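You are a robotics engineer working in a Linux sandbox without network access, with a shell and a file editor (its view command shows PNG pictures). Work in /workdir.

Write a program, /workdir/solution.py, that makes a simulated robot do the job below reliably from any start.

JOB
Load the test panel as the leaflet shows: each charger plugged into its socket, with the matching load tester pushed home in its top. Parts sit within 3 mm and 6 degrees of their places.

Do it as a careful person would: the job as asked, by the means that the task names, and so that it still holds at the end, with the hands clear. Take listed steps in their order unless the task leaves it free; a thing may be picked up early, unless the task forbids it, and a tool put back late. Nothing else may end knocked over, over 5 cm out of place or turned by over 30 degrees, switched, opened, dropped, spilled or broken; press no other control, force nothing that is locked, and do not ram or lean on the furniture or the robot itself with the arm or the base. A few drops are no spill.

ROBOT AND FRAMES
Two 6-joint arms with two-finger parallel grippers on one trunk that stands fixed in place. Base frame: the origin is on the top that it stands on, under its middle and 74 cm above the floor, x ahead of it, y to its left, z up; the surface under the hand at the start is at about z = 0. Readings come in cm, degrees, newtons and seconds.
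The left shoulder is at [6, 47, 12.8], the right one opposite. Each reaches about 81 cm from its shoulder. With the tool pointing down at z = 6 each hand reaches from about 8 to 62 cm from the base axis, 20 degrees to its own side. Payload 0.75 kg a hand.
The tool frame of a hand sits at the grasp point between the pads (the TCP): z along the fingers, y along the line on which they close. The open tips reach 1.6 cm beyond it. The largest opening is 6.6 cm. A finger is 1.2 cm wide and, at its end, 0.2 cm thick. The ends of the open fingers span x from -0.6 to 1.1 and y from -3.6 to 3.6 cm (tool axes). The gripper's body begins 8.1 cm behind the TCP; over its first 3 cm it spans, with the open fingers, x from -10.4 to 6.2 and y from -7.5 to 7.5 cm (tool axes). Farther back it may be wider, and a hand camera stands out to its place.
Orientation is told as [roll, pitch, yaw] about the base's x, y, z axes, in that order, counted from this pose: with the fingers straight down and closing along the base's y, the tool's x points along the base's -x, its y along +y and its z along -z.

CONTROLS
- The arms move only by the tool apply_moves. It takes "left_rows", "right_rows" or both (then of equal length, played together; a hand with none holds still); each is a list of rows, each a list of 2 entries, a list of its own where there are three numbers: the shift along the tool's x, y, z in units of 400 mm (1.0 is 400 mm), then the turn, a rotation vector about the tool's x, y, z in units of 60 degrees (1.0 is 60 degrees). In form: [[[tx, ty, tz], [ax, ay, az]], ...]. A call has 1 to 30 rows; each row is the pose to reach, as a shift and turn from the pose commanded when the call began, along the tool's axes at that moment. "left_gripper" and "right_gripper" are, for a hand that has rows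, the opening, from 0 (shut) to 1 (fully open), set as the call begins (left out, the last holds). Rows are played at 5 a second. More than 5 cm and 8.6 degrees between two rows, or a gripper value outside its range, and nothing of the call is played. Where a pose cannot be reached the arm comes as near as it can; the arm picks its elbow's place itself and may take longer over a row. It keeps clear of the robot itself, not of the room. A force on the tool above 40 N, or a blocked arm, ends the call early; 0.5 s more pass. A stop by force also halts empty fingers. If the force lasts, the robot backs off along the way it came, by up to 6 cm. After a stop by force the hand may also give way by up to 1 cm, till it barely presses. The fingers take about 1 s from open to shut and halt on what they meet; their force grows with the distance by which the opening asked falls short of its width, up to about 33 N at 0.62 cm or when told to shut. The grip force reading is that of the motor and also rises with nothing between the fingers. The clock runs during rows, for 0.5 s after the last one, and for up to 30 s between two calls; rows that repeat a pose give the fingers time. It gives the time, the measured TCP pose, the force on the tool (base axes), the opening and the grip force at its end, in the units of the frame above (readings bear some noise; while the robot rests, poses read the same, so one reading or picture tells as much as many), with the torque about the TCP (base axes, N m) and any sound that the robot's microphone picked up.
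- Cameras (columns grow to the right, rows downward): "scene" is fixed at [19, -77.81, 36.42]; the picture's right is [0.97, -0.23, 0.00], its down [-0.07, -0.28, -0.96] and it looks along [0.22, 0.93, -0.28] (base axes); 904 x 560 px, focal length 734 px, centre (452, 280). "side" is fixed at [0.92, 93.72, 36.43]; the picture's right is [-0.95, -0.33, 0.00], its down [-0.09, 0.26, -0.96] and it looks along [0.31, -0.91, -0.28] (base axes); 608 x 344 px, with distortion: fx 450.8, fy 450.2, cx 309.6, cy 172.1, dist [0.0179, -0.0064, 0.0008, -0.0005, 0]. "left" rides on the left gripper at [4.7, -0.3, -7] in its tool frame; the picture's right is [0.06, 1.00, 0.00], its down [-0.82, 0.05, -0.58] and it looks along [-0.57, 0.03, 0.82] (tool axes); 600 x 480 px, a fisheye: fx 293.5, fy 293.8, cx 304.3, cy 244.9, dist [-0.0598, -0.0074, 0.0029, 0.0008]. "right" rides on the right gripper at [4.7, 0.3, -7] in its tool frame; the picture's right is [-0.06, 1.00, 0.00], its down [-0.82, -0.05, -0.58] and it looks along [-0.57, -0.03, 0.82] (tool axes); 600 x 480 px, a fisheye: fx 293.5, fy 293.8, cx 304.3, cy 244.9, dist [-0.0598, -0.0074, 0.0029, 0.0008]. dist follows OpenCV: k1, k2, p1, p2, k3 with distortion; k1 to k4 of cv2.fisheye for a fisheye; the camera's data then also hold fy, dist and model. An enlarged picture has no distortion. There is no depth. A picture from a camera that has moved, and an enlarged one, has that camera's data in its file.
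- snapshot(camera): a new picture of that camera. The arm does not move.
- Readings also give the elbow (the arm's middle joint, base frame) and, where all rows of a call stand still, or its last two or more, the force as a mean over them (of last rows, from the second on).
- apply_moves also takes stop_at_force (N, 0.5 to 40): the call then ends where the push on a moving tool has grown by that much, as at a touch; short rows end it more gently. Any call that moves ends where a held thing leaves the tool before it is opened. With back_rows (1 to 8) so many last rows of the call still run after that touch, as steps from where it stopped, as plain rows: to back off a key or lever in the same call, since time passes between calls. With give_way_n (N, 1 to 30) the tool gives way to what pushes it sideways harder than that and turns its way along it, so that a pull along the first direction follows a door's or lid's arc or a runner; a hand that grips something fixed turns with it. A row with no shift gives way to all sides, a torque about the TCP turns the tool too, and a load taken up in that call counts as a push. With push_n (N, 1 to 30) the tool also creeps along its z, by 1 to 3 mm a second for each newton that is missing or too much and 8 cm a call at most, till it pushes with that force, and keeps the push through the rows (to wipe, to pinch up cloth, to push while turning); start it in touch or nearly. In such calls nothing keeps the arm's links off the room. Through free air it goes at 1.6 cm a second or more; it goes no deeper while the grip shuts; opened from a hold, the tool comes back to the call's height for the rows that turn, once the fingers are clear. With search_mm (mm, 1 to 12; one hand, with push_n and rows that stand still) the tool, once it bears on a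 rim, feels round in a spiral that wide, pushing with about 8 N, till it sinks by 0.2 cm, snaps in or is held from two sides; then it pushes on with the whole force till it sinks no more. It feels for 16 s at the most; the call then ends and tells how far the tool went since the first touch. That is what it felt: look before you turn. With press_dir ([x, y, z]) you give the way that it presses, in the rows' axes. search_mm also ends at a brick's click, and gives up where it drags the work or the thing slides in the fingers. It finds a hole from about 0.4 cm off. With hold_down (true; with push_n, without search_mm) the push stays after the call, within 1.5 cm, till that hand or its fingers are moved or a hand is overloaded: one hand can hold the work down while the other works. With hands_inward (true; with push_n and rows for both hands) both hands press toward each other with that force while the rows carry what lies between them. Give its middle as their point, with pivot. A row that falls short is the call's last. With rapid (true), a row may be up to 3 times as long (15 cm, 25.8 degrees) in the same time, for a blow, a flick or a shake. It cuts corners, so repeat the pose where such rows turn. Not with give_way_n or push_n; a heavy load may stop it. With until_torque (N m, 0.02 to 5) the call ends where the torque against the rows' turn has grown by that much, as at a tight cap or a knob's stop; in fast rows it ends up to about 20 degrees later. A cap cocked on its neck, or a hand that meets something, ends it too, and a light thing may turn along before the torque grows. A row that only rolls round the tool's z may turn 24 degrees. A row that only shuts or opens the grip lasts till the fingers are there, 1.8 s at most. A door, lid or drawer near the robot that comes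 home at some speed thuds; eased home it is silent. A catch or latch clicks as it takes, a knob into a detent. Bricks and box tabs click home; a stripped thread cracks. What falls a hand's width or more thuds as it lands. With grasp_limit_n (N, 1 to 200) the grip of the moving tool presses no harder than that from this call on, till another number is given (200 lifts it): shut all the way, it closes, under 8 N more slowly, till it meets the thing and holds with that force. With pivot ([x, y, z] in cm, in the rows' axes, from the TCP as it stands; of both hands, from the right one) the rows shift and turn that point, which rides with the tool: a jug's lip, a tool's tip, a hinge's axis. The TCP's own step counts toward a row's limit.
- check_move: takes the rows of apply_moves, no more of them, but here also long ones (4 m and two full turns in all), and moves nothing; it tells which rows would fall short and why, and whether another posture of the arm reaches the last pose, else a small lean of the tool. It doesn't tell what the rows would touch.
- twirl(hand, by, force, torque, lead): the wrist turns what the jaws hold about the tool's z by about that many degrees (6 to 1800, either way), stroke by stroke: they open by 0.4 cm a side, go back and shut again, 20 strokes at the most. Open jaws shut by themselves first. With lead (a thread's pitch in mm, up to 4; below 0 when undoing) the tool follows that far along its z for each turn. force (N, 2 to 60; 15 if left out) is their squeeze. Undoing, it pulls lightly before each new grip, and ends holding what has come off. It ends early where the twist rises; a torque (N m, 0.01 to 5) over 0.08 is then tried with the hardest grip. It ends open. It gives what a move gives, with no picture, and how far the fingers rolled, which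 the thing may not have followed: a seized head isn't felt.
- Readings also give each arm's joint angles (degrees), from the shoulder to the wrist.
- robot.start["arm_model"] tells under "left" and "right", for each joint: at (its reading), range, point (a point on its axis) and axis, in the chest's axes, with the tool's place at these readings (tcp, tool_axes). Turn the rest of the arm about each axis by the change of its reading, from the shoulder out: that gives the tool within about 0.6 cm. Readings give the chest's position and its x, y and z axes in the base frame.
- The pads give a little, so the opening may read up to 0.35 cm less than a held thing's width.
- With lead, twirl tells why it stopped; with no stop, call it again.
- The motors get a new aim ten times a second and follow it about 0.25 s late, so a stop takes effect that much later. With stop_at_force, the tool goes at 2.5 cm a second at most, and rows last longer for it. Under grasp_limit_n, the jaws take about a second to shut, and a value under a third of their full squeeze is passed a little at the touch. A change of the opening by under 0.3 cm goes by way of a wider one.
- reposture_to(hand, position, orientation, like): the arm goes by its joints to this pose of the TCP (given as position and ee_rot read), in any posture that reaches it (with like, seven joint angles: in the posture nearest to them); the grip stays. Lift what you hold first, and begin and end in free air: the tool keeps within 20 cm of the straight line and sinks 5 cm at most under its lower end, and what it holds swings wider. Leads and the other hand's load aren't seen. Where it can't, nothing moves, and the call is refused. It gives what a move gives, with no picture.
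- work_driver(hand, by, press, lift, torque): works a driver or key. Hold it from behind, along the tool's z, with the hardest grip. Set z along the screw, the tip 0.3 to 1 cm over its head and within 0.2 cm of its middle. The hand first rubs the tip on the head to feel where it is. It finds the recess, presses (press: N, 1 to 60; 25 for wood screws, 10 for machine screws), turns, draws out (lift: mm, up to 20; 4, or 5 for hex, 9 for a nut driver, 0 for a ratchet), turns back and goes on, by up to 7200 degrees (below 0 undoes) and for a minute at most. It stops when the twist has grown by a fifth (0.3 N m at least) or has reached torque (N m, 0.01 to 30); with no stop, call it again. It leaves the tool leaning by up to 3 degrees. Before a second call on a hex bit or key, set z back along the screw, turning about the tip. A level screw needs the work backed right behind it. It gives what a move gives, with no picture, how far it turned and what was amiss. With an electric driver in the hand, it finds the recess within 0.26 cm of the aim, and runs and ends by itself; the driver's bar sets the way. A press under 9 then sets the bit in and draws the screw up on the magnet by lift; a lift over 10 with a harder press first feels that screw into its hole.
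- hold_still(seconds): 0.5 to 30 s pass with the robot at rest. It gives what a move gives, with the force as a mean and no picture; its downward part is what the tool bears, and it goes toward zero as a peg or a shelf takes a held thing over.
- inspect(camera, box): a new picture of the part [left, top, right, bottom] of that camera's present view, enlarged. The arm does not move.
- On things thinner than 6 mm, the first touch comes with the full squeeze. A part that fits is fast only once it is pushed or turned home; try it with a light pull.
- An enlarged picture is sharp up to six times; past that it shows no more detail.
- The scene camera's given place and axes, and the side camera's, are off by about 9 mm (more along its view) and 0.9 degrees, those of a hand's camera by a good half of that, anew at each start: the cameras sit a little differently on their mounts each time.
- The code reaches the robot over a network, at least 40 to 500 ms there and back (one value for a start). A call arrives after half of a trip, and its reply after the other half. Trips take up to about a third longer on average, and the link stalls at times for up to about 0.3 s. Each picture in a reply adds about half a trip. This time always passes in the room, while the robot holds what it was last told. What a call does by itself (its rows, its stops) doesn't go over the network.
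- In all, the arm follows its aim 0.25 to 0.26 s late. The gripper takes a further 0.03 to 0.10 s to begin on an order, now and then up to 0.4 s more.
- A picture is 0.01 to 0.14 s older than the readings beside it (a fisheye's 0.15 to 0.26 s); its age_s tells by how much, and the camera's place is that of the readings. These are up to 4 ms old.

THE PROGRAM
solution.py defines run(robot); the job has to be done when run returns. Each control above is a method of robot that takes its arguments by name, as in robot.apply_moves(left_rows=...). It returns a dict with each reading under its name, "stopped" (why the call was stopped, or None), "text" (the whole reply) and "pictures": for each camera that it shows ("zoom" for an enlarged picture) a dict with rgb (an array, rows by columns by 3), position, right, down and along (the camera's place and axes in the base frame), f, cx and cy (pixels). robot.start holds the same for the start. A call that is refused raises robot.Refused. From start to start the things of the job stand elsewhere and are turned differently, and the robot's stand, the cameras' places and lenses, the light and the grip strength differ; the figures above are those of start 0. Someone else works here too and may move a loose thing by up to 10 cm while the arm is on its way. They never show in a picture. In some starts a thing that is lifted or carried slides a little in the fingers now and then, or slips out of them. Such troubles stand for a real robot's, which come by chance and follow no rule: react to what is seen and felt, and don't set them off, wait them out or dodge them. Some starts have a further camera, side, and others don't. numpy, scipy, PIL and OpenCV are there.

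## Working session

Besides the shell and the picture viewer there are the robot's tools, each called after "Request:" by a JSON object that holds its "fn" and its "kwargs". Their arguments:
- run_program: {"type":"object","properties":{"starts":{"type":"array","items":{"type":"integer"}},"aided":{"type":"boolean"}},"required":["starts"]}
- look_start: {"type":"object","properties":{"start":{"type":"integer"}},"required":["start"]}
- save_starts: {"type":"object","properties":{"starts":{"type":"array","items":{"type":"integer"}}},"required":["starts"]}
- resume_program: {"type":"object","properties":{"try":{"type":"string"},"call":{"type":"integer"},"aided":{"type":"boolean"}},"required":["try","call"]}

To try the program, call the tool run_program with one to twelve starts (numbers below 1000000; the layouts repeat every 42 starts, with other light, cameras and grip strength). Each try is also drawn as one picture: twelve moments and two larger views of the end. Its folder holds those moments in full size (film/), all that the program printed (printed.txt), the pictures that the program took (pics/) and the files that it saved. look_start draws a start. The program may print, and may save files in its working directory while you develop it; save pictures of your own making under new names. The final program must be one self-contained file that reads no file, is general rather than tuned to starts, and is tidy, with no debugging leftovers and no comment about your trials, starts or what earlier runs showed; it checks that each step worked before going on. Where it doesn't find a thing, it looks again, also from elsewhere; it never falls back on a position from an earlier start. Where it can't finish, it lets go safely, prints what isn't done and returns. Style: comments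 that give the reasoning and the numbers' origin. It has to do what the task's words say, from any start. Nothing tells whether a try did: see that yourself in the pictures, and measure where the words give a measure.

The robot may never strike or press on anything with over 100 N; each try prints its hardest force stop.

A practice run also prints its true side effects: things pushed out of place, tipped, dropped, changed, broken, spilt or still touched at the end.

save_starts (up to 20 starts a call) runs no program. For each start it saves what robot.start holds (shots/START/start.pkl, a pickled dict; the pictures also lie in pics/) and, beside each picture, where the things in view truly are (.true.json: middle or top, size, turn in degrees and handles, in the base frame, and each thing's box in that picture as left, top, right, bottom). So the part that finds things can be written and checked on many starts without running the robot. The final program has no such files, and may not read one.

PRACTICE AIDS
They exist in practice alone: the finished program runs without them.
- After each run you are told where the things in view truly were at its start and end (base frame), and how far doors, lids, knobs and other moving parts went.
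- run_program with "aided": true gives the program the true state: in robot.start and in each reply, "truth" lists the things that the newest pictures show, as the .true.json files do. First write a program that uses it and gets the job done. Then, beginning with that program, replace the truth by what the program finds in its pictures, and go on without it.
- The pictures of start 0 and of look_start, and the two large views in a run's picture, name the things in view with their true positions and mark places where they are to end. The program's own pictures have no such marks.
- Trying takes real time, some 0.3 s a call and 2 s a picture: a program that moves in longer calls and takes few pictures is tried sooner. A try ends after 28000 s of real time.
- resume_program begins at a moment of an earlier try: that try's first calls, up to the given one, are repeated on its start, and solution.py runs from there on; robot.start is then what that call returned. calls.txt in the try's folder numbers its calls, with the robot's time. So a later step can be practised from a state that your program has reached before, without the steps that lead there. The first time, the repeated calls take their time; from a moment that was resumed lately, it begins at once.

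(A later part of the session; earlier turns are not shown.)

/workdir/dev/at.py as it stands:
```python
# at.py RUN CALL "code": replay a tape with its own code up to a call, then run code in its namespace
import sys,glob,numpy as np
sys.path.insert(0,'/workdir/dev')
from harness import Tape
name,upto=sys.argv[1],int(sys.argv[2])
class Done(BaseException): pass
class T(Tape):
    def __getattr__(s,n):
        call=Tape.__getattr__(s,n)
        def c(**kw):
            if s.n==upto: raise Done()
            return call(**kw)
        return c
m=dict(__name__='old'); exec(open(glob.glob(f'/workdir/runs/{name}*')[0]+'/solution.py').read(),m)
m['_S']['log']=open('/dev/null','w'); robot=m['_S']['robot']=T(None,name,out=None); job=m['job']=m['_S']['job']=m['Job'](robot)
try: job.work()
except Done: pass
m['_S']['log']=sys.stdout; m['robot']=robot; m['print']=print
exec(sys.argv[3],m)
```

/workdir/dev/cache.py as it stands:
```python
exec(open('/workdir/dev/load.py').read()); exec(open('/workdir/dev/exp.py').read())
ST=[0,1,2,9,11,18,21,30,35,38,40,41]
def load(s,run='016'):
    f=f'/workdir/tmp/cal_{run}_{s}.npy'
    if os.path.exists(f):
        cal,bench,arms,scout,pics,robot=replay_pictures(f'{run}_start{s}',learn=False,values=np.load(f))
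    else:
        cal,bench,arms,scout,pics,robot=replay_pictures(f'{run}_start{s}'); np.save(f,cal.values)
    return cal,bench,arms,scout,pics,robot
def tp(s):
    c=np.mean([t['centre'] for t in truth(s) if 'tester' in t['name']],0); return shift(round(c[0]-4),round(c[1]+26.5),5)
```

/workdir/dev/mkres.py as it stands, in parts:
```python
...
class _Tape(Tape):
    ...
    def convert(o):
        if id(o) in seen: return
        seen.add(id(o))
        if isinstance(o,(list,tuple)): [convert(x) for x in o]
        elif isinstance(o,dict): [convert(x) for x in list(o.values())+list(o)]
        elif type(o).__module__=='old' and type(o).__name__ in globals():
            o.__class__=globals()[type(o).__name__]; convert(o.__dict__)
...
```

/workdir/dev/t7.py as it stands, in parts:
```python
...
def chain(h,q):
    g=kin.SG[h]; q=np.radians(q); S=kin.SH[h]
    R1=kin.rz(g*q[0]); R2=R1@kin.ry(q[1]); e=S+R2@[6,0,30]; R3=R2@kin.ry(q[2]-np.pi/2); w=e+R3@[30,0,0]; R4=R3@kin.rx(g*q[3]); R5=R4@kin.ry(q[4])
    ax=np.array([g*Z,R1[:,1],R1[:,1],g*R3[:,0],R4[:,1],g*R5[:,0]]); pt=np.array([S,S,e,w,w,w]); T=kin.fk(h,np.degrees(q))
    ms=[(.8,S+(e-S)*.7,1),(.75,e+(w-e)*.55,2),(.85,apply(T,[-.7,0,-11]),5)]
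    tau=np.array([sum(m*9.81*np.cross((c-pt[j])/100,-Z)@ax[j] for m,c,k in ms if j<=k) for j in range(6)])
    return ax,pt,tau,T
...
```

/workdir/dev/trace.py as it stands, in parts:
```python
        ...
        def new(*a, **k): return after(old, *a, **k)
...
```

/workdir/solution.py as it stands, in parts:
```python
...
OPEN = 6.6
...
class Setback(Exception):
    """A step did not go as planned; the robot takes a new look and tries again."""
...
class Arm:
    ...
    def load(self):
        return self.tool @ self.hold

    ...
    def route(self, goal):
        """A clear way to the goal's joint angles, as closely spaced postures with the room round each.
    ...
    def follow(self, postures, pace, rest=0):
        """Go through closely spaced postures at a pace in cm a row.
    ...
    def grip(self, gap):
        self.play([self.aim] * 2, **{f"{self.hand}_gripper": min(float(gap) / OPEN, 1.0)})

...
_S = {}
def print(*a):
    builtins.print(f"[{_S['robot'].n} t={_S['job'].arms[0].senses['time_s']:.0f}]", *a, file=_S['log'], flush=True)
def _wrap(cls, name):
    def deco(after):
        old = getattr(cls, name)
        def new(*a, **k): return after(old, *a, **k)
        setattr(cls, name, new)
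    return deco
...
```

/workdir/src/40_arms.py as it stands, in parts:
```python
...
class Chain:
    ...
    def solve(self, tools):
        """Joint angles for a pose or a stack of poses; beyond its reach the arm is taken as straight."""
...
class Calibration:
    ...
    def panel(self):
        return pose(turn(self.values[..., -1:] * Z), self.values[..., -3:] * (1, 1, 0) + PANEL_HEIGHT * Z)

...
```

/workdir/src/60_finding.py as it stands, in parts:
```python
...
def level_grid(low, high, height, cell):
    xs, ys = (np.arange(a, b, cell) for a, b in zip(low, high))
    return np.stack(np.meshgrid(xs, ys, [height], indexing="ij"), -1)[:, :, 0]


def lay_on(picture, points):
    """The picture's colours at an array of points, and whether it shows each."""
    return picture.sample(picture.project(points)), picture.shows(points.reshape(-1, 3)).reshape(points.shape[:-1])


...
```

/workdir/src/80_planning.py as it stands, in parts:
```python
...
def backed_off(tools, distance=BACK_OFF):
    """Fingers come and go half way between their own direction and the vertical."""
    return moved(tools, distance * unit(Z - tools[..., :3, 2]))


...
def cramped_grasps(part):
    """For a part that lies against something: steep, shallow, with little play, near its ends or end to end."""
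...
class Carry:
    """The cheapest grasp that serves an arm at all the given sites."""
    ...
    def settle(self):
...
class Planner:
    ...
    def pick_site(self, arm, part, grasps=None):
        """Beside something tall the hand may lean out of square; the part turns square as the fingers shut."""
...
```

```bash
cd /workdir && cat dev/build.py && cat > dev/drop.py <<'E'

# ---- injected drops
_D = dict(n={'charger': 0, 'tester': 0})
@_wrap(Arm, 'travel')
def _(old, a, goal, rest=0):
    if a.part is not None:
        if 'rng' not in _D: _D['rng'] = np.random.default_rng(int(abs(_S['robot'].start['left_position'][0]) * 1000)); _D['at'] = {'charger': _D['rng'].choice(8, 2, replace=False) + 1, 'tester': _D['rng'].choice(7, 2, replace=False) + 1}
        k = a.part.model.kind; _D['n'][k] += 1
        if _D['n'][k] in _D['at'][k]:
            postures, room = a.route(goal); m = max(2, int(len(postures) * _D['rng'].uniform(0.1, 1.1)))
            a.follow(postures[:m], 3.0); g = a.gap; print('DROP', a.part, a.load[:3, 3].round(1)); a.grip(min(g + 1, OPEN)); a.grip(0)
            raise Setback('dropped')
    return old(a, goal, rest)
E
python3 dev/build.py dev && cat dev/drop.py >> solution.py
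```

```text
import glob,sys
s=''.join(open(f).read() for f in sorted(glob.glob('/workdir/src/*.py')))
if 'dev' in sys.argv: s+=open('/workdir/dev/trace.py').read()
compile(s,'solution.py','exec'); open('/workdir/solution.py','w').write(s); print(s.count('\n'),'lines')
2285 lines
```

Request:
{"fn": "run_program", "kwargs": {"starts": [135,147,161,162], "aided": true}}

```text
start 135: the program ran to its end; ended at 5763 s after 1849 calls; force stops 0; side effects: none; picture: runs/033_start135/film.png
truly, at the start (base frame, cm): white fast charger middle [9.8, 12.8, 1.4], turned -96.0 degrees; yellow load tester middle [25.6, -35.8, 3.8], turned -90.0 degrees; black fast charger middle [35.2, 17.0, 1.4], turned -10.0 degrees; red load tester middle [25.6, -25.2, 3.8], turned -90.0 degrees; green fast charger middle [33.6, 25.9, 1.4], turned -89.0 degrees; blue load tester middle [25.6, -30.5, 3.8], turned -90.0 degrees; green fast charger middle [34.1, -0.9, 1.4], turned -68.0 degrees; blue load tester middle [18.4, -30.5, 3.8], turned -90.0 degrees; white fast charger middle [30.5, 39.7, 1.4], turned 175.0 degrees; yellow load tester middle [18.4, -35.8, 3.8], turned -90.0 degrees; black fast charger middle [12.9, 33.5, 2.2], turned -80.0 degrees; red load tester middle [18.4, -25.2, 3.8], turned -90.0 degrees; leaflet middle [50.5, -6.8, 13.3], turned -92.0 degrees
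truly, at the end (base frame, cm): white fast charger middle [22.5, 4.0, 6.6], turned -90.0 degrees; yellow load tester middle [25.6, -35.8, 3.8], turned -90.0 degrees; black fast charger middle [22.5, -4.0, 6.6], turned 90.0 degrees; red load tester middle [25.6, -25.2, 3.8], turned -90.0 degrees; green fast charger middle [13.5, 4.1, 6.6], turned -90.0 degrees; blue load tester middle [25.6, -30.5, 3.8], turned -90.0 degrees; green fast charger middle [22.5, -12.0, 6.6], turned 90.0 degrees; blue load tester middle [18.4, -30.5, 3.8], turned -90.0 degrees; white fast charger middle [13.5, -4.0, 6.6], turned -90.0 degrees; yellow load tester middle [18.4, -35.8, 3.8], turned -90.0 degrees; black fast charger middle [-10.2, 10.0, 1.4], turned -10.0 degrees; red load tester middle [18.4, -25.2, 3.8], turned -90.0 degrees

start 147: the program ran to its end; ended at 1576 s after 683 calls; force stops 0; side effects: none; picture: runs/033_start147/film.png
truly, at the start (base frame, cm): white fast charger middle [49.9, 35.0, 1.4], turned 139.0 degrees; yellow load tester middle [35.6, -30.8, 3.8], turned -90.0 degrees; black fast charger middle [12.6, 33.9, 1.4], turned 64.0 degrees; red load tester middle [35.6, -20.2, 3.8], turned -90.0 degrees; green fast charger middle [32.8, 45.2, 1.4], turned -144.0 degrees; blue load tester middle [35.6, -25.5, 3.8], turned -90.0 degrees; green fast charger middle [32.3, 16.4, 4.2], turned 148.0 degrees; blue load tester middle [28.4, -25.5, 3.8], turned -90.0 degrees; white fast charger middle [49.6, 19.8, 1.4], turned -129.0 degrees; yellow load tester middle [28.4, -30.8, 3.8], turned -90.0 degrees; black fast charger middle [45.6, 27.1, 1.4], turned -142.0 degrees; red load tester middle [28.4, -20.2, 3.8], turned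 -90.0 degrees; leaflet middle [57.8, -8.8, 13.3], turned -82.0 degrees
truly, at the end (base frame, cm): white fast charger middle [23.5, 1.0, 6.6], turned 90.0 degrees; yellow load tester middle [23.5, 1.0, 12.2], turned 90.0 degrees; black fast charger middle [23.5, -7.0, 6.6], turned -90.0 degrees; red load tester middle [23.6, -6.9, 12.2], turned 90.0 degrees; green fast charger middle [23.5, 9.0, 6.6], turned 90.0 degrees; blue load tester middle [23.5, 8.9, 12.2], turned 90.0 degrees; green fast charger middle [32.5, -7.0, 6.6], turned 90.0 degrees; blue load tester middle [32.5, -7.0, 12.2], turned 90.0 degrees; white fast charger middle [32.5, 9.0, 6.6], turned 90.0 degrees; yellow load tester middle [32.5, 9.1, 12.2], turned 91.0 degrees; black fast charger middle [32.5, 1.0, 6.6], turned -90.0 degrees; red load tester middle [32.5, 1.0, 12.2], turned 90.0 degrees

start 161: the program ran to its end; ended at 1210 s after 444 calls; force stops 0; side effects: none; picture: runs/033_start161/film.png
truly, at the start (base frame, cm): white fast charger middle [38.4, 28.9, 1.4], turned 139.0 degrees; yellow load tester middle [25.6, -35.8, 3.8], turned -90.0 degrees; black fast charger middle [33.5, -3.9, 1.4], turned -108.0 degrees; red load tester middle [25.6, -25.2, 3.8], turned -90.0 degrees; green fast charger middle [34.1, 10.6, 1.4], turned 119.0 degrees; blue load tester middle [25.6, -30.5, 3.8], turned -90.0 degrees; green fast charger middle [2.4, 11.7, 1.4], turned -60.0 degrees; blue load tester middle [18.4, -30.5, 3.8], turned -90.0 degrees; white fast charger middle [11.1, 17.6, 1.4], turned 8.0 degrees; yellow load tester middle [18.4, -35.8, 3.8], turned -90.0 degrees; black fast charger middle [31.0, 39.3, 1.4], turned 0.0 degrees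; red load tester middle [18.4, -25.2, 3.8], turned -90.0 degrees; leaflet middle [50.0, -4.7, 13.3], turned -90.0 degrees
truly, at the end (base frame, cm): white fast charger middle [52.8, 25.1, 2.2], turned -114.0 degrees; yellow load tester middle [25.6, -35.8, 3.8], turned -90.0 degrees; black fast charger middle [13.5, -12.0, 6.6], turned 90.0 degrees; red load tester middle [25.6, -25.2, 3.8], turned -90.0 degrees; green fast charger middle [22.5, -12.0, 6.6], turned 90.0 degrees; blue load tester middle [25.6, -30.5, 3.8], turned -90.0 degrees; green fast charger middle [13.5, 4.0, 6.6], turned -90.0 degrees; blue load tester middle [18.4, -30.5, 3.8], turned -90.0 degrees; white fast charger middle [22.5, 4.0, 6.6], turned 90.0 degrees; yellow load tester middle [18.4, -35.8, 3.8], turned -90.0 degrees; black fast charger middle [22.5, -4.0, 6.6], turned 90.0 degrees; red load tester middle [18.4, -25.2, 3.8], turned -90.0 degrees

start 162: the program ran to its end; ended at 1545 s after 628 calls; force stops 0; side effects: none; picture: runs/033_start162/film.png
truly, at the start (base frame, cm): white fast charger middle [41.7, 30.5, 1.4], turned 11.0 degrees; yellow load tester middle [25.6, -35.8, 3.8], turned -90.0 degrees; black fast charger middle [33.5, 12.1, 1.4], turned 26.0 degrees; red load tester middle [25.6, -25.2, 3.8], turned -90.0 degrees; green fast charger middle [9.2, 17.4, 1.4], turned 164.0 degrees; blue load tester middle [25.6, -30.5, 3.8], turned -90.0 degrees; green fast charger middle [33.2, -3.0, 1.4], turned -144.0 degrees; blue load tester middle [18.4, -30.5, 3.8], turned -90.0 degrees; white fast charger middle [8.5, 28.5, 1.4], turned 20.0 degrees; yellow load tester middle [18.4, -35.8, 3.8], turned -90.0 degrees;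 black fast charger middle [4.3, 12.0, 1.4], turned 8.0 degrees; red load tester middle [18.4, -25.2, 3.8], turned -90.0 degrees; leaflet middle [49.6, -1.0, 13.3], turned -93.0 degrees
truly, at the end (base frame, cm): white fast charger middle [13.5, -4.0, 6.6], turned -90.0 degrees; yellow load tester middle [22.5, 4.0, 12.2], turned 90.0 degrees; black fast charger middle [22.5, -4.0, 6.6], turned 90.0 degrees; red load tester middle [25.6, -25.2, 3.8], turned -90.0 degrees; green fast charger middle [22.5, -12.0, 6.6], turned -90.0 degrees; blue load tester middle [22.5, -12.0, 12.2], turned -90.0 degrees; green fast charger middle [13.5, 4.0, 6.6], turned -90.0 degrees; blue load tester middle [17.6, -1.8, 5.7], turned 44.0 degrees; white fast charger middle [22.5, 4.0, 6.6], turned 90.0 degrees; yellow load tester middle [18.4, -35.8, 3.8], turned -90.0 degrees; black fast charger middle [13.5, -12.0, 6.6], turned -90.0 degrees; red load tester middle [22.5, -4.0, 12.2], turned -90.0 degrees
```

```bash
cd /workdir && python3 dev/sum.py 033 | sed -e 's/ | miss [0-9./]*//g' | grep -vE '^[0-9]+ ... . . (rest|seat) [^|]*(\| 4:S [^|]*)?$'
```

```text
== 033_start135
54 parts True 48 
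82 gre c R seat c2.5 w4.4 66>24t | 4:no 0.11 4s | plain:S -0.33 5s
137 whi c L seat c4.1 w4.4 54>36t | 147 DROP white charger [28.4 11.3 17.7] | 149 Setback: dropped
170 parts True 53 
175 whi c L seat c6.4 w4.4 54>36t | 190 side 0.51/0.60 0.1 3.7 | 4:S -0.26 4s
202 bla c L rest c2.8 w2.8 18>18t | 212 DROP black charger [13.5 20.2 17.4] | 213 heard thud | 214 Setback: dropped | close! black  1.54 94.63 m0.29 l-1.2 | close! black  3.36 99.7 m0.30 l-3.4 | close! black  0. 0. m0.00 l0.0
257 parts False 56
 | close! black  0. 0. m0.00 l0.0 | close! black  1.05 179.23 m0.25 l-0.5 | close! black  1.57 173.52 m0.23 l-2.2
289 parts False 57
359 gre c L seat c2.9 w4.4 66>24t | 369 stop: stopped in row 19 (left hand): the held thing left the tool; the commanded pose is now the measured one | 369 Setback: the left arm was stopped: stopped in row 19 (left hand): the held thing left the tool; the commanded pose is now the meas | close! black  0. 0. m0.00 l0.0 | close! black  1.13 123.69 m0.29 l-2.7 | close! black  0. 101.47 m0.30 l0.0 | close! black  0. 0. m0.00 l0.0 | close! black  0. 107.92 m0.30 l0.0
421 parts False 60
 | close! black  0. 0. m0.00 l0.0 | close! black  1.42 116.44 m0.42 l-1.7 | close! black  0.9 97.23 m0.23 l0.6 | close! black  0. 0. m0.00 l0.0
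455 parts False 62
460 gre c L seat c3.8 w2.8 54>36t | 476 side 0.56/0.71 0.12 1.3 | 4:no -0.01 7s | 487 side 0.55/0.66 0.14 4.2 | plain:S -0.26 6s | 492 Setback: a charger is missing | close! black  0. 0. m0.00 l0.0 | close! black  1.02 21.76 m0.23 l-2.8
517 parts False 65
 | close! black  0. 0. m0.00 l0.0 | close! black  0.57 103.08 m0.23 l-1.8 | close! black  0. 0. m0.00 l0.0 | close! black  0. 0. m0.00 l0.0 | close! black  0. 0. m0.00 l0.0
542 parts False 66
 | 542 Setback: a charger is missing | close! black  0. 0. m0.00 l0.0 | close! black  1.86 80.85 m0.20 l-1.3 | close! black  1.33 122.42 m0.37 l-2.4 | close! black  2.63 12.67 m0.21 l-3.2
583 parts False 68
 | close! black  0. 0. m0.00 l0.0 | close! black  0.88 56.65 m0.22 l-4.0 | close! black  0. 0. m0.00 l0.0 | close! black  0. 113.33 m0.30 l0.0
619 parts False 69
 | 619 Setback: a charger is missing | close! black  0. 0. m0.00 l0.0 | close! black  1.96 113.2 m0.27 l-1.7 | close! black  1.59 57.9 m0.37 l-3.5 | close! black  0. 0. m0.00 l0.0
659 parts False 70
 | close! black  0. 0. m0.00 l0.0 | close! black  0.56 6.83 m0.24 l-2.0 | close! black  0. 0. m0.00 l0.0 | close! black  0. 0. m0.00 l0.0 | close! black  0. 0. m0.00 l0.0
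684 parts False 71
 | 684 Setback: a charger is missing | close! black  0. 0. m0.00 l0.0 | close! black  1.18 35.17 m0.23 l-4.4 | close! black  0.93 21.9 m0.25 l-1.9 | close! black  0. 0. m0.00 l0.0
718 parts False 73
 | close! black  0. 0. m0.00 l0.0 | close! black  0.6 110.97 m0.24 l-3.0 | close! black  0. 0. m0.00 l0.0 | close! black  0.93 97.44 m0.23 l0.5 | close! black  0. 0. m0.00 l0.0
746 parts False 74
 | 746 Setback: a charger is missing | close! black  0. 0. m0.00 l0.0 | close! black  0. 0. m0.00 l0.0 | close! black  0. 111.78 m0.30 l0.0 | close! black  0.53 8.37 m0.06 l-2.8
780 parts False 75
 | close! black  0. 0. m0.00 l0.0 | close! black  0.26 5.04 m0.22 l-1.9 | close! black  0. 0. m0.00 l0.0 | close! black  0. 0. m0.00 l0.0 | close! black  0. 0. m0.00 l0.0
805 parts False 76
 | 805 Setback: a charger is missing | close! black  0. 0. m0.00 l0.0 | close! black  1.07 163.83 m0.17 l-4.8 | close! black  2.24 86.62 m0.32 l-0.3
840 parts False 78
 | close! black  0. 0. m0.00 l0.0 | close! black  0.48 102.44 m0.23 l-0.9 | close! black  0. 115.65 m0.30 l0.0 | close! black  0. 0. m0.00 l0.0
874 parts False 80
 | 874 Setback: a charger is missing | close! black  0. 0. m0.00 l0.0 | close! black  0. 0. m0.00 l0.0 | close! black  0.51 113.03 m0.23 l-1.2 | close! black  0. 113.39 m0.30 l0.0
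909 parts False 81
 | close! black  0. 0. m0.00 l0.0 | close! black  0.65 102.92 m0.24 l-1.9 | close! black  0. 0. m0.00 l0.0 | close! black  0. 0. m0.00 l0.0
933 parts False 82
 | 933 Setback: a charger is missing | close! black  0. 0. m0.00 l0.0 | close! black  1.75 106.49 m0.40 l-2.5 | close! black  0. 0. m0.00 l0.0 | close! black  0.91 98.96 m0.24 l0.4 | close! black  1.79 91.27 m0.32 l-1.2
981 parts False 84
 | close! black  0. 0. m0.00 l0.0 | close! black  0.59 9.1 m0.27 l-2.6 | close! black  0.86 99.1 m0.23 l0.1
1016 parts False 86
 | 1016 Setback: a charger is missing | close! black  0. 0. m0.00 l0.0 | close! black  0.7 84.25 m0.18 l-2.0 | close! black  0. 0. m0.00 l0.0
1040 parts False 86
 | close! black  0.69 13.48 m0.28 l-1.3 | close! black  0. 0. m0.00 l0.0 | close! black  0. 0. m0.00 l0.0 | close! black  0. 0. m0.00 l0.0
1071 parts False 87
 | 1071 Setback: a charger is missing | close! black  0. 0. m0.00 l0.0 | close! black  1.26 114.28 m0.41 l-1.8 | close! black  0. 0. m0.00 l0.0
1101 parts False 89
 | close! black  0. 0. m0.00 l0.0 | close! black  1.34 170.9 m0.25 l-2.7 | close! black  0. 0. m0.00 l0.0 | close! black  0. 81.47 m0.30 l0.0 | close! black  0. 0. m0.00 l0.0
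1136 parts False 90
 | 1136 Setback: a charger is missing | close! black  0. 0. m0.00 l0.0 | close! black  0. 0. m0.00 l0.0 | close! black  0.74 83.81 m0.25 l-3.7 | close! black  0.67 145.27 m0.19 l-2.4
1172 parts False 91
 | close! black  0. 104.23 m0.30 l0.0 | close! black  0. 0. m0.00 l0.0 | close! black  0. 0. m0.00 l0.0 | close! black  0. 0. m0.00 l0.0
1204 parts False 92
 | 1204 Setback: a charger is missing | close! black  0. 0. m0.00 l0.0 | close! black  0.63 110.2 m0.24 l-1.5 | close! black  0. 0. m0.00 l0.0
1228 parts False 94
 | close! black  0. 0. m0.00 l0.0 | close! black  0.9 174.27 m0.26 l-3.6 | close! black  0. 93.67 m0.30 l0.0 | close! black  0. 0. m0.00 l0.0 | close! black  1.68 116.41 m0.29 l-1.4
1282 parts False 95
 | 1282 Setback: a charger is missing | close! black  0. 0. m0.00 l0.0 | close! black  1.16 22.87 m0.27 l-2.3 | close! black  0. 90.28 m0.30 l0.0
1323 parts False 97
 | close! black  0. 0. m0.00 l0.0 | close! black  0.8 14.81 m0.27 l-2.2 | close! black  0. 0. m0.00 l0.0 | close! black  0. 0. m0.00 l0.0
1354 parts False 98
 | 1354 Setback: a charger is missing | close! black  0. 0. m0.00 l0.0 | close! black  0.43 99.78 m0.26 l-2.3 | close! black  0. 0. m0.00 l0.0 | close! black  1.06 94.74 m0.22 l-0.0
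1389 parts False 99
 | close! black  0. 0. m0.00 l0.0 | close! black  0.68 106.77 m0.22 l-2.3 | close! black  0. 88.96 m0.30 l0.0 | close! black  1.24 132.43 m0.14 l-1.3
1428 parts False 10
 | 1428 Setback: a charger is missing | close! black  0. 0. m0.00 l0.0 | close! black  1.07 139. m0.27 l-0.4
1459 parts False 10
 | close! black  0. 0. m0.00 l0.0 | close! black  0. 116.38 m0.30 l0.0 | close! black  0. 0. m0.00 l0.0 | close! black  0. 0. m0.00 l0.0 | close! black  0. 0. m0.00 l0.0
1490 parts False 10
 | 1490 Setback: a charger is missing | close! black  0. 0. m0.00 l0.0 | close! black  0.98 18.63 m0.28 l-1.7 | close! black  1.99 129.28 m0.16 l-5.2 | close! black  1.65 78.58 m0.26 l-1.6
1535 parts False 10
 | close! black  0. 0. m0.00 l0.0 | close! black  0. 0. m0.00 l0.0 | close! black  1.78 87.38 m0.43 l-2.3 | close! black  0. 76.12 m0.30 l0.0 | close! black  0. 0. m0.00 l0.0
1575 parts False 10
 | 1575 Setback: a charger is missing | close! black  0. 0. m0.00 l0.0 | close! black  0.92 95.63 m0.28 l-3.1 | close! black  0. 113.14 m0.30 l0.0
1616 parts False 10
 | close! black  0. 0. m0.00 l0.0 | close! black  0.58 102.11 m0.25 l-1.7 | close! black  0. 0. m0.00 l0.0 | close! black  0. 0. m0.00 l0.0
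1640 parts False 10
 | 1640 Setback: a charger is missing | close! black  0.47 104.13 m0.24 l-1.6 | close! black  0. 0. m0.00 l0.0 | close! black  0. 0. m0.00 l0.0 | close! black  0.74 8.96 m0.10 l-2.1
1670 parts False 10
 | close! black  0. 0. m0.00 l0.0 | close! black  0. 0. m0.00 l0.0 | close! black  0.45 14.27 m0.22 l-2.0 | close! black  0. 92.38 m0.30 l0.0 | close! black  0. 0. m0.00 l0.0
1705 parts False 11
 | 1705 Setback: a charger is missing | close! black  0. 0. m0.00 l0.0 | close! black  1.28 24.14 m0.28 l-2.6 | close! black  0. 114.17 m0.30 l0.0 | close! black  0. 0. m0.00 l0.0
1746 parts False 11
 | close! black  0. 0. m0.00 l0.0 | close! black  0. 0. m0.00 l0.0 | close! black  0. 116.59 m0.30 l0.0 | close! black  0. 0. m0.00 l0.0 | close! black  0. 0. m0.00 l0.0
1776 parts False 11
 | 1776 Setback: a charger is missing
1795 parts True 114
 | close! black  0. 0. m0.00 l0.0 | 1795 Setback: the black charger is not where it was | close! black  2.74 95.81 m0.32 l-4.7 | close! black  0. 0. m0.00 l0.0 | close! black  0.98 18.97 m0.12 l-4.0 | close! black  0. 0. m0.00 l0.0
1828 parts False 11
 | close! black  0. 0. m0.00 l0.0 | close! black  0. 0. m0.00 l0.0 | close! black  0. 0. m0.00 l0.0 | close! black  0. 0. m0.00 l0.0
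1848 parts False 11
 | 1848 Setback: a charger is missing | 1849 Not done: the charger at socket 6 | 1849 Not done: the tester at socket 1, 2, 3 | 1849 Not done: the tester at socket 4, 5, 6 | 1849 cpu 1960 panel [18.59 -3.91 -0.52]
== 033_start147
54 parts True 26 
84 bla c L seat c6.7 w4.4 36>54t | 94 DROP black charger [37.5  4.6 21.9] | 95 heard thud, thud | 96 Setback: dropped
124 parts True 31 
128 bla c R seat c5.1 w2.8 54>36t | 144 side 0.44/0.50 0.19 2.2 | 4:no 0.53 7s | 156 side 0.40/0.49 0.17 13.4 | plain:no 0.75 6s | 160 Setback: the black charger is not home yet | thumb:no 0.96 4s | thumb:no 0.61 5s | close! black  0.9 5.24 m0.65 l1.8 | 187 Setback: the black charger is not home yet | thumb:no 0.7 4s | thumb:no 0.4 5s | 213 Setback: the black charger is not home yet
217 bla c L seat c0.7 w2.8 6>6u | plain:S -0.48 4s
260 bla c L rest c3.6 w4.4 15>15t | 270 DROP black charger [11.9 34.1  7.5] | 271 heard thud | 272 Setback: dropped
299 parts True 37 
325 bla c R seat c2.7 w4.4 72>18t | 341 side 0.45/0.60 0.28 2.4 | 4:S -0.4 7s
354 whi c L rest c1.6 w4.4 0>0t | 369 side 0.55/0.61 0.07 1.1
498 blu t R seat c1.3 w1.3 18>18u | 508 DROP blue tester [21.9  2.6 20. ] | 510 Setback: dropped
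536 parts True 40 
562 blu t L seat c9.9 w2.2 18>72u | 572 DROP blue tester [23.4  9.9 17.1] | 574 Setback: dropped
601 parts True 43 
653 red t R seat c0.7 w2.2 0>0t | 4:S -0.05 3s | 683 The panel is loaded. | 683 cpu 308 panel [27.84  0.46 -0.81]
== 033_start161
54 parts True 33 
59 gre c L rest c1.5 w4.4 6>6u | 69 DROP green charger [33.5  9.7  8.3] | 71 Setback: dropped
94 parts True 36 
120 gre c R seat c2.6 w4.4 66>24t | glance 0.24 NONE | 124 Setback: the green charger is no longer where it was | close! green  2.93 5.67 m0.76 l3.4
177 whi c L seat c7.0 w4.4 43>48u | 187 DROP white charger [37.8 19.6 16.5] | 188 heard thud | 189 Setback: dropped
211 parts True 40 
261 bla c R rest c1.7 w4.4 0>0t | 276 side 0.61/0.59 0.3 0.4
289 bla c R seat c2.7 w4.4 72>18t | 4:S -0.26 4s | 313 Setback: no hand can get at the white charger
339 gre c L seat c3.4 w4.4 72>18t | 4:S -0.21 4s | 363 Setback: no hand can get at the white charger | 367 Setback: no hand can get at the white charger | 371 Setback: no hand can get at the white charger | 375 Setback: no hand can get at the white charger | 379 Setback: no hand can get at the white charger | 383 Setback: no hand can get at the white charger | 387 Setback: no hand can get at the white charger | 391 Setback: no hand can get at the white charger | 395 Setback: no hand can get at the white charger | 399 Setback: no hand can get at the white charger | 403 Setback: no hand can get at the white charger | 407 Setback: no hand can get at the white charger | 411 Setback: no hand can get at the white charger | 415 Setback: no hand can get at the white charger | 419 Setback: no hand can get at the white charger | 423 Setback: no hand can get at the white charger | 427 Setback: no hand can get at the white charger | 431 Setback: no hand can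 get at the white charger | 435 Setback: no hand can get at the white charger | 439 Setback: no hand can get at the white charger | 443 Setback: no hand can get at the white charger | 444 Not done: the charger at socket 5 | 444 Not done: the tester at socket 1, 2, 3 | 444 Not done: the tester at socket 4, 5, 6 | 444 cpu 308 panel [17.98 -4.17 -0.28]
== 033_start162
54 parts True 52 
60 gre c L rest c1.6 w4.4 0>0t | 70 DROP green charger [20.   4.8 10.5] | 72 Setback: dropped
97 parts True 60 
102 gre c R seat c3.1 w4.4 60>30u | 119 side 0.60/0.67 0.26 4.4 | 4:S -0.04 4s
154 bla c L seat c2.6 w4.4 66>24t | 170 side 0.50/0.50 0.03 0.8 | 4:S -0.19 4s
203 whi c L seat c1.5 w4.4 78>12t | 218 side 0.59/0.58 0.4 0.1 | 4:S -0.14 4s
230 bla c L rest c2.6 w4.4 18>18t | 240 DROP black charger [ 7.4 10.2 10.2] | 242 Setback: dropped
266 parts True 72 
294 bla c R seat c3.0 w4.4 72>18t | 309 side 0.46/0.46 0.27 0.9 | 4:S -0.29 4s
344 whi c L seat c3.8 w4.4 72>18t | 361 side 0.45/0.59 0.07 5.1 | 4:S -0.15 4s
398 gre c L seat c5.0 w4.4 72>18t | 413 side 0.47/0.48 0.15 1.8 | 4:no 0.24 6s | 424 side 0.49/0.66 0.12 3.2 | plain:S -0.33 6s
504 blu t R seat c1.0 w1.3 6>6u | 514 DROP blue tester [13.4  0.2 17.5] | 516 Setback: dropped
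539 parts True 77 
 | 543 Setback: no hand can get at the blue tester | 547 Setback: no hand can get at the blue tester | 551 Setback: no hand can get at the blue tester | 555 Setback: no hand can get at the blue tester | 559 Setback: no hand can get at the blue tester | 563 Setback: no hand can get at the blue tester | 567 Setback: no hand can get at the blue tester | 571 Setback: no hand can get at the blue tester | 575 Setback: no hand can get at the blue tester | 579 Setback: no hand can get at the blue tester | 583 Setback: no hand can get at the blue tester | 587 Setback: no hand can get at the blue tester | 591 Setback: no hand can get at the blue tester | 595 Setback: no hand can get at the blue tester | 599 Setback: no hand can get at the blue tester | 603 Setback: no hand can get at the blue tester | 607 Setback: no hand can get at the blue tester | 611 Setback: no hand can get at the blue tester | 615 Setback: no hand can get at the blue tester | 619 Setback: no hand can get at the blue tester | 623 Setback: no hand can get at the blue tester | 627 Setback: no hand can get at the blue tester | 628 Not done: the tester at socket 4, 5, 6 | 628 cpu 460 panel [17.73 -4.06  0.09]
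```

```bash
cd /workdir && du -sh runs/033*; df -h /workdir | tail -1; grep -E "^\[(35[9]|36[0-9]|455|460) " runs/033_start135/log.txt | cut -c1-200; cat > tmp/why.py <<'E'
part=[p for p in job.bench.parts if p.socket is None and p.failures][0]; pl=job.planner
print(part,part.frame.round(2),job.bench.furniture['wall'].low)
for a in job.arms:
    for nm,g in (('usual',None),('cramped',cramped_grasps(part))):
        s=pl.pick_site(a,part,g); ok=np.isfinite(s.costs); best=(-9,)
        for o in np.unique(s.grasps.openings):
            v,c=np.nonzero(ok&(s.grasps.openings==o))
            if len(v):
                T=s.tools[v,c]; r=a.room(a.chain.solve(np.concatenate([T,backed_off(T)])),s.solids,o,limit=2.2).reshape(2,-1).min(0); i=r.argmax()
                if r[i]>best[0]: best=(r[i].round(2),o,T[i][:3,2].round(2),T[i][:3,1].round(2),int((r>.85).sum()))
        print(a.hand,nm,ok.sum(),best,Carry(s).settle().cost)
import pickle; pickle.dump(dict(parts=[(p.model.colour,p.frame,p.socket) for p in job.bench.parts],values=job.bench.calibration.values,furn={k:(s.points,s.planes) for k,s in job.bench.furniture.items()}),open(f'/workdir/tmp/stuck_{robot.n}.pkl','wb'))
E
(python3 dev/at.py 033_start161 367 "$(cat tmp/why.py)" > tmp/o1 2>&1 & python3 dev/at.py 033_start162 547 "$(cat tmp/why.py)" > tmp/o2 2>&1; wait); tail -12 tmp/o1 tmp/o2
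```

```text
964M	runs/033_start135
268M	runs/033_start147
206M	runs/033_start161
279M	runs/033_start162
/dev/vda        252G  7.0G   75G   9% /
[359 t=931]  close green charger [14.03  4.07  6.32] z [-0.7   0.71 -0.02] moved [0.09 2.14] merit 0.71 lead 2.7 from 355
[359 t=931] PLAN green charger left seat [14.1  4.1  7.5] cost 2.9 w 4.4 tilt 66>24 cam top skew 0
[362 t=939]  glance sup 0.63 n 136 cover [14.71 17.11] [ 0.25 -0.22  0.06] 0.3 
[367 t=946]  picked gap 4.3 off [-0.03  0.   -0.06]
[369 t=952]   stop: stopped in row 19 (left hand): the held thing left the tool; the commanded pose is now the measured one
[369 t=952] Setback: the left arm was stopped: stopped in row 19 (left hand): the held thing left the tool; the commanded pose is now the measured one
[455 t=1217]  close black charger [  8.31 -39.     2.21] z [ 0.06  0.53 -0.85] moved [ 0.9  97.23] merit 0.23 lead 0.6 from 450
[455 t=1217]  close black charger [ 9.44 54.99  0.71] z [1.   0.01 0.01] moved [0. 0.] merit 0.00 lead 0.0 from 455
[455 t=1217] parts False 62 ['gre[14.4 11.7  2.1]']
[460 t=1232]  close green charger [14.38 11.62  2.19] z [-0.91  0.41  0.  ] moved [0.09 1.68] merit 0.78 lead 2.8 from 455
[460 t=1232] PLAN green charger left seat [14.2  4.1  7.5] cost 3.8 w 2.8 tilt 54>36 cam top skew 0tail: option used in invalid context -- 1
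```

```bash
cd /workdir && rm runs/033_start135/tape.pkl; tail -n 12 tmp/o1; tail -n 12 tmp/o2; python3 - <<'E'
from PIL import Image
import glob
a=[Image.open(sorted(glob.glob(f'/workdir/runs/033_start{s}/pics/*zoom*.png'))[-k]).resize((450,450)) for s in (161,162) for k in (1,2)]
im=Image.new('RGB',(1800,450))
for i,x in enumerate(a): im.paste(x,(450*i,0))
im.save('/workdir/tmp/a.png')
E
```

```text
white charger [[-0.95  0.    0.3  53.21]
 [ 0.3  -0.    0.95 25.7 ]
 [ 0.    1.    0.    2.29]
 [ 0.    0.    0.    1.  ]] [  55.32 -150.      0.  ]
left usual 741 (np.float64(-1.75), np.float64(4.0), array([ 0.42,  0.46, -0.78]), array([-0.87,  0.44, -0.21]), 0) inf
left cramped 926 (np.float64(-1.76), np.float64(4.0), array([ 0.39,  0.38, -0.84]), array([-0.88,  0.42, -0.22]), 0) inf
right usual 0 (-9,) inf
right cramped 0 (-9,) inf
blue tester [[-0.    0.72  0.7  17.66]
 [-0.    0.7  -0.72 -2.15]
 [-1.   -0.   -0.    5.62]
 [ 0.    0.    0.    1.  ]] [  54.61 -150.      0.  ]
left usual 370 (np.float64(0.08), np.float64(3.4000000000000004), array([ 0.03,  0.17, -0.98]), array([-0.72, -0.68, -0.14]), 0) inf
left cramped 762 (np.float64(0.29), np.float64(2.8000000000000003), array([ 0.15, -0.53, -0.84]), array([-0.78, -0.58,  0.22]), 0) inf
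right usual 783 (np.float64(0.08), np.float64(3.4000000000000004), array([ 0.03,  0.17, -0.98]), array([-0.72, -0.68, -0.14]), 0) inf
right cramped 964 (np.float64(0.27), np.float64(2.8000000000000003), array([ 0.24, -0.45, -0.86]), array([-0.76, -0.64,  0.12]), 0) inf
```

View /workdir/tmp/a.png

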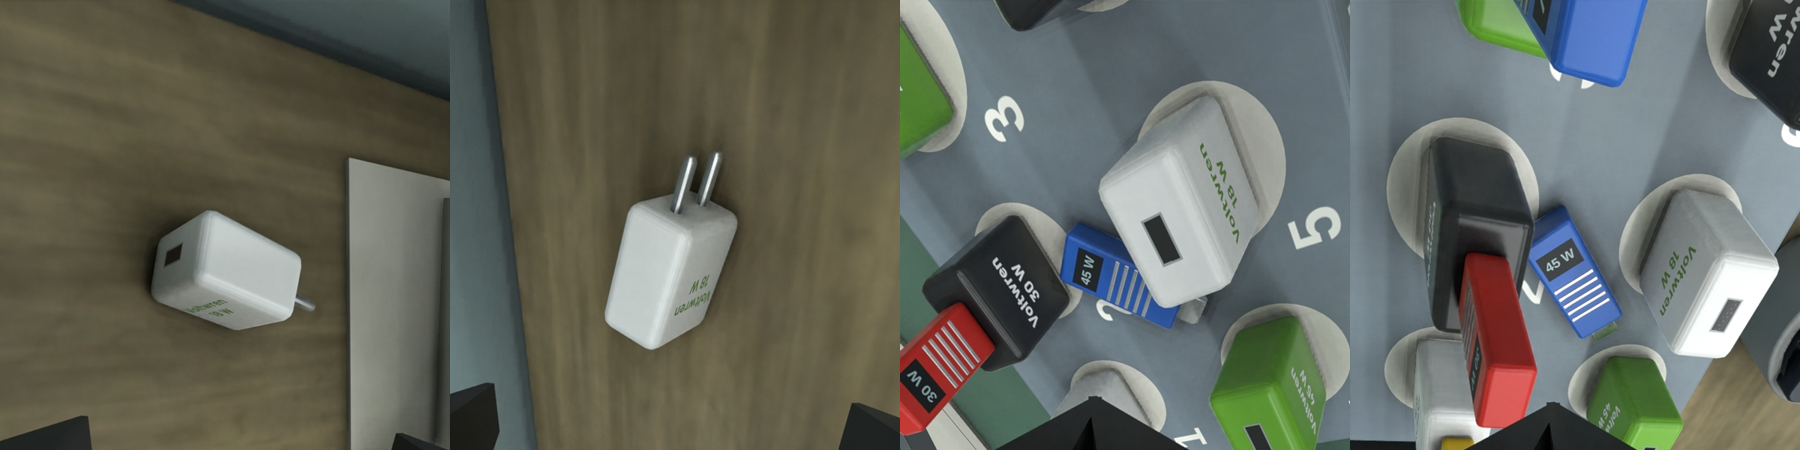

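```bash
cd /workdir && cat dev/t41.py | cut -c1-220; python3 - <<'E'
from PIL import Image
a=[Image.open(f'/workdir/shots/{s}/pics/000_scene.png').convert('RGB') for s in (35,2)]
im=Image.new('RGB',(1808,560)); im.paste(a[0],(0,0)); im.paste(a[1],(904,0)); im.save('/workdir/tmp/a.png')
E
```

```text
exec(open('/workdir/dev/cache.py').read())
class R: pass
def world(s,seed=0):
    rng=np.random.default_rng(s+100*seed)
    robot=R(); robot.start=pickle.load(open(f'/workdir/shots/{s}/start.pkl','rb')); cal,bench,arms,scout=rig(robot)
    P=tp(s); cal.values[-3:]=P[0,3],P[1,3],0; cal.knows_panel=True; bench.floor=0; th=truth(s)
    lf=([t for t in th if t['name']=='leaflet']+[dict(centre=(P[0,3]+32,P[1,3]),yaw=-90)])[0]; F=shift(*lf['centre'][:2],0)@spin(Z,lf['yaw']+90)@shift(-9.65,0,0)
    for m,T in zip(FURNITURE,(F,P@shift(4,27.5,-5),P@shift(4,-26.5,-5))): bench.furniture[m.name]=m.solid.at(T)
    bench.furniture['wall']=wall_at(F[0,3]+15)
    if os.path.exists(f'tmp/parts_{s}.pkl') and seed==0:
        bench.parts=[Part(MODELS[c],T) for c,T in pickle.load(open(f'tmp/parts_{s}.pkl','rb'))]
    else:
        for t in th:
            if 'charger' in t['name']:
                k=180*rng.integers(2); B=shift(*t['centre'])@spin(Z,t['yaw']-90)
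                if t['tilt']<45: T=B@shift(0,0,.95)
                elif t['centre'][2]>2: T=B@spin(Z,k)@spin(X,90)@shift(0,0,.95)
                else: T=B@spin(Z,k)@spin(Y,90)@shift(0,0,.95)
                bench.parts.append(Part(MODELS[t['name'].split()[0]],T))
        for x in (-3.6,3.6):
            for y,c in ((5.3,'red'),(0,'blue'),(-5.3,'yellow')): bench.parts.append(Part(MODELS[c],P@shift(4+x,-26.5+y,-.8)))
    return cal,bench,arms
LAY=[dict(charger=MODELS[a],tester=MODELS[b]) for a,b in (('white','yellow'),('black','red'),('green','blue'),('green','blue'),('white','yellow'),('black','red'))]
if __name__=='__main__':
  seed=int(sys.argv[1])
  for s in map(int,sys.argv[2:]):
    cal,bench,arms=world(s,seed); pl=Planner(arms,bench); t0=time.process_time(); out=[]
    for kind,h,order in (('charger',2.5,(2,1,0,5,4,3)),('tester',7.6,range(6))):
        for k in order:
            seat=cal.panel()@shift(*SOCKETS[k]+h*Z); cands=[p for p in bench.parts if p.model is LAY[k][kind] and p.socket is None]
            cands.sort(key=lambda p:pl.direct(p,seat).cost); txt='' if cands else '-'
            for p in cands:
                for n in range(3):
                    c,done=pl.plan(p,seat)
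                    if c is None: txt+=f'FAIL{p.place.round()}'; break
                    p.frame=c.goal; sk=c.sites[0].variant(c.index)
                    txt+=c.arm.hand[0].upper()+('*' if sk else '')+(f'{angle_between(c.tool(-1)[:3,2],-Z):.0f}({c.cost:.0f})' if done else ('p' if p.place[2]>5 else 't')+f'({c.cost:.0f})')
                    if done: p.socket=k; break
                if p.socket is not None: break
            out.append(txt)
        out.append('|')
    print(s,tp(s)[:2,3],' '.join(out),round(time.process_time()-t0),flush=True)
```

View /workdir/tmp/a.png

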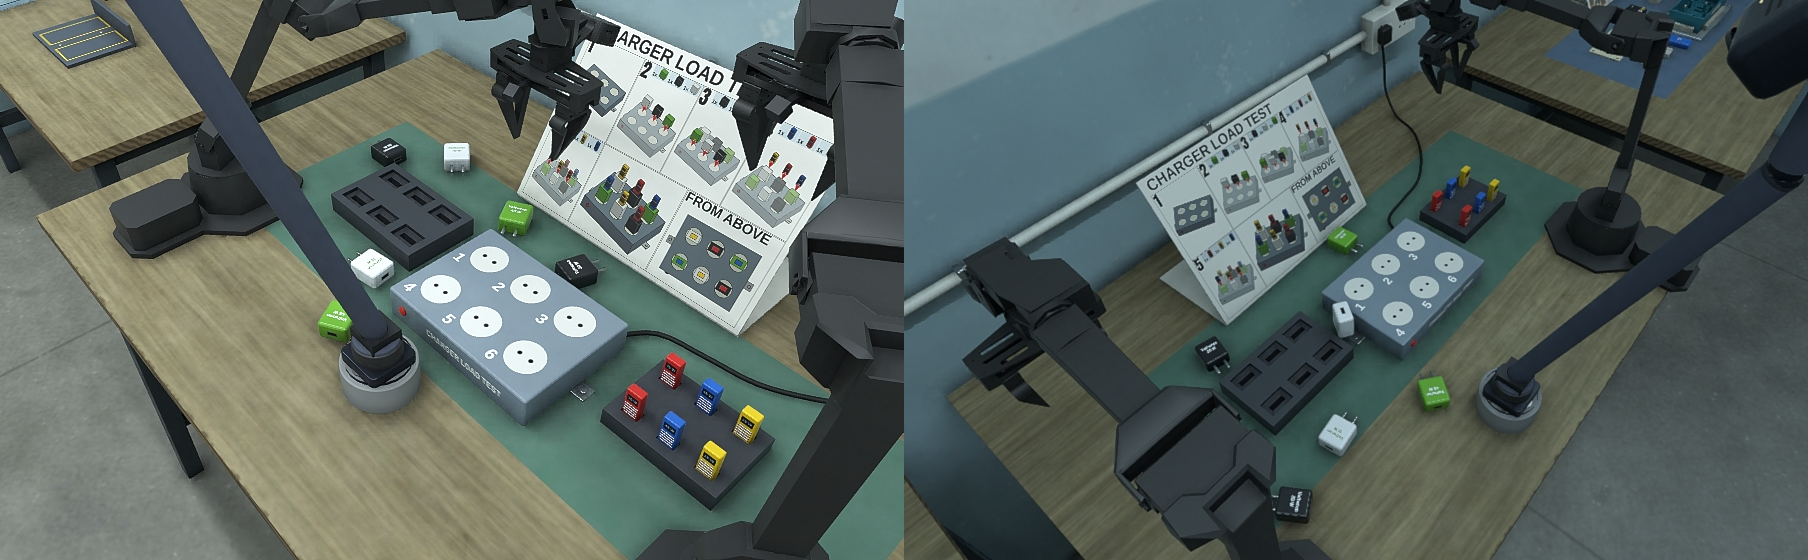

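```bash
cd /workdir && cat > tmp/wall.py <<'E'
P=job.bench.calibration.panel(); pics=job.scout.pictures; print(P[:2,3],job.bench.leaflet[:2,3],len(pics))
def mos(grid):
    st=[]
    for p in pics:
        c,s=lay_on(p,grid); c=c.copy(); c[~s]=np.nan; st.append(c)
    return np.nan_to_num(np.nanmedian(st,0)).clip(0,255).astype(np.uint8)
g=level_grid((-30,-70),(90,70),0,.3); a=np.ascontiguousarray(mos(g)[::-1,::-1])
for x in range(-20,90,10): cv2.putText(a,f'{x}-',(0,int((90-x)/.3)+4),0,.4,(255,255,0))
ims=[a]
for dx in (38,41,44,47):
    ys,zs=np.arange(40,-75,-.4),np.arange(50,-3,-.265); g=np.stack(np.meshgrid([P[0,3]+dx],ys,zs,indexing='ij'),-1)[0].transpose(1,0,2); b=np.ascontiguousarray(mos(g))
    for z in range(0,50,10): cv2.putText(b,f'{z}-',(0,int((50-z)/.265)+4),0,.4,(255,255,0))
    cv2.putText(b,f'dx{dx}',(100,12),0,.5,(255,0,0)); ims.append(b)
cv2.imwrite(f'/workdir/tmp/w{int(P[0,3])}.png',np.hstack([a,np.vstack([np.hstack(ims[1:3]),np.hstack(ims[3:5])])[:400]])[...,::-1])
E
(python3 -W ignore dev/at.py 033_start161 56 "$(cat tmp/wall.py)" & python3 -W ignore dev/at.py 032_start149 56 "$(cat tmp/wall.py)"; wait); python3 - <<'E'
import cv2,glob,numpy as np
cv2.imwrite('/workdir/tmp/a.png',np.vstack([cv2.imread(f) for f in sorted(glob.glob('/workdir/tmp/w[13][0-9].png'))[-2:]]))
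E
```

```text
[33.04  6.08] [56.27 12.17] 23
[17.98 -4.17] [40.23 -4.9 ] 23
```

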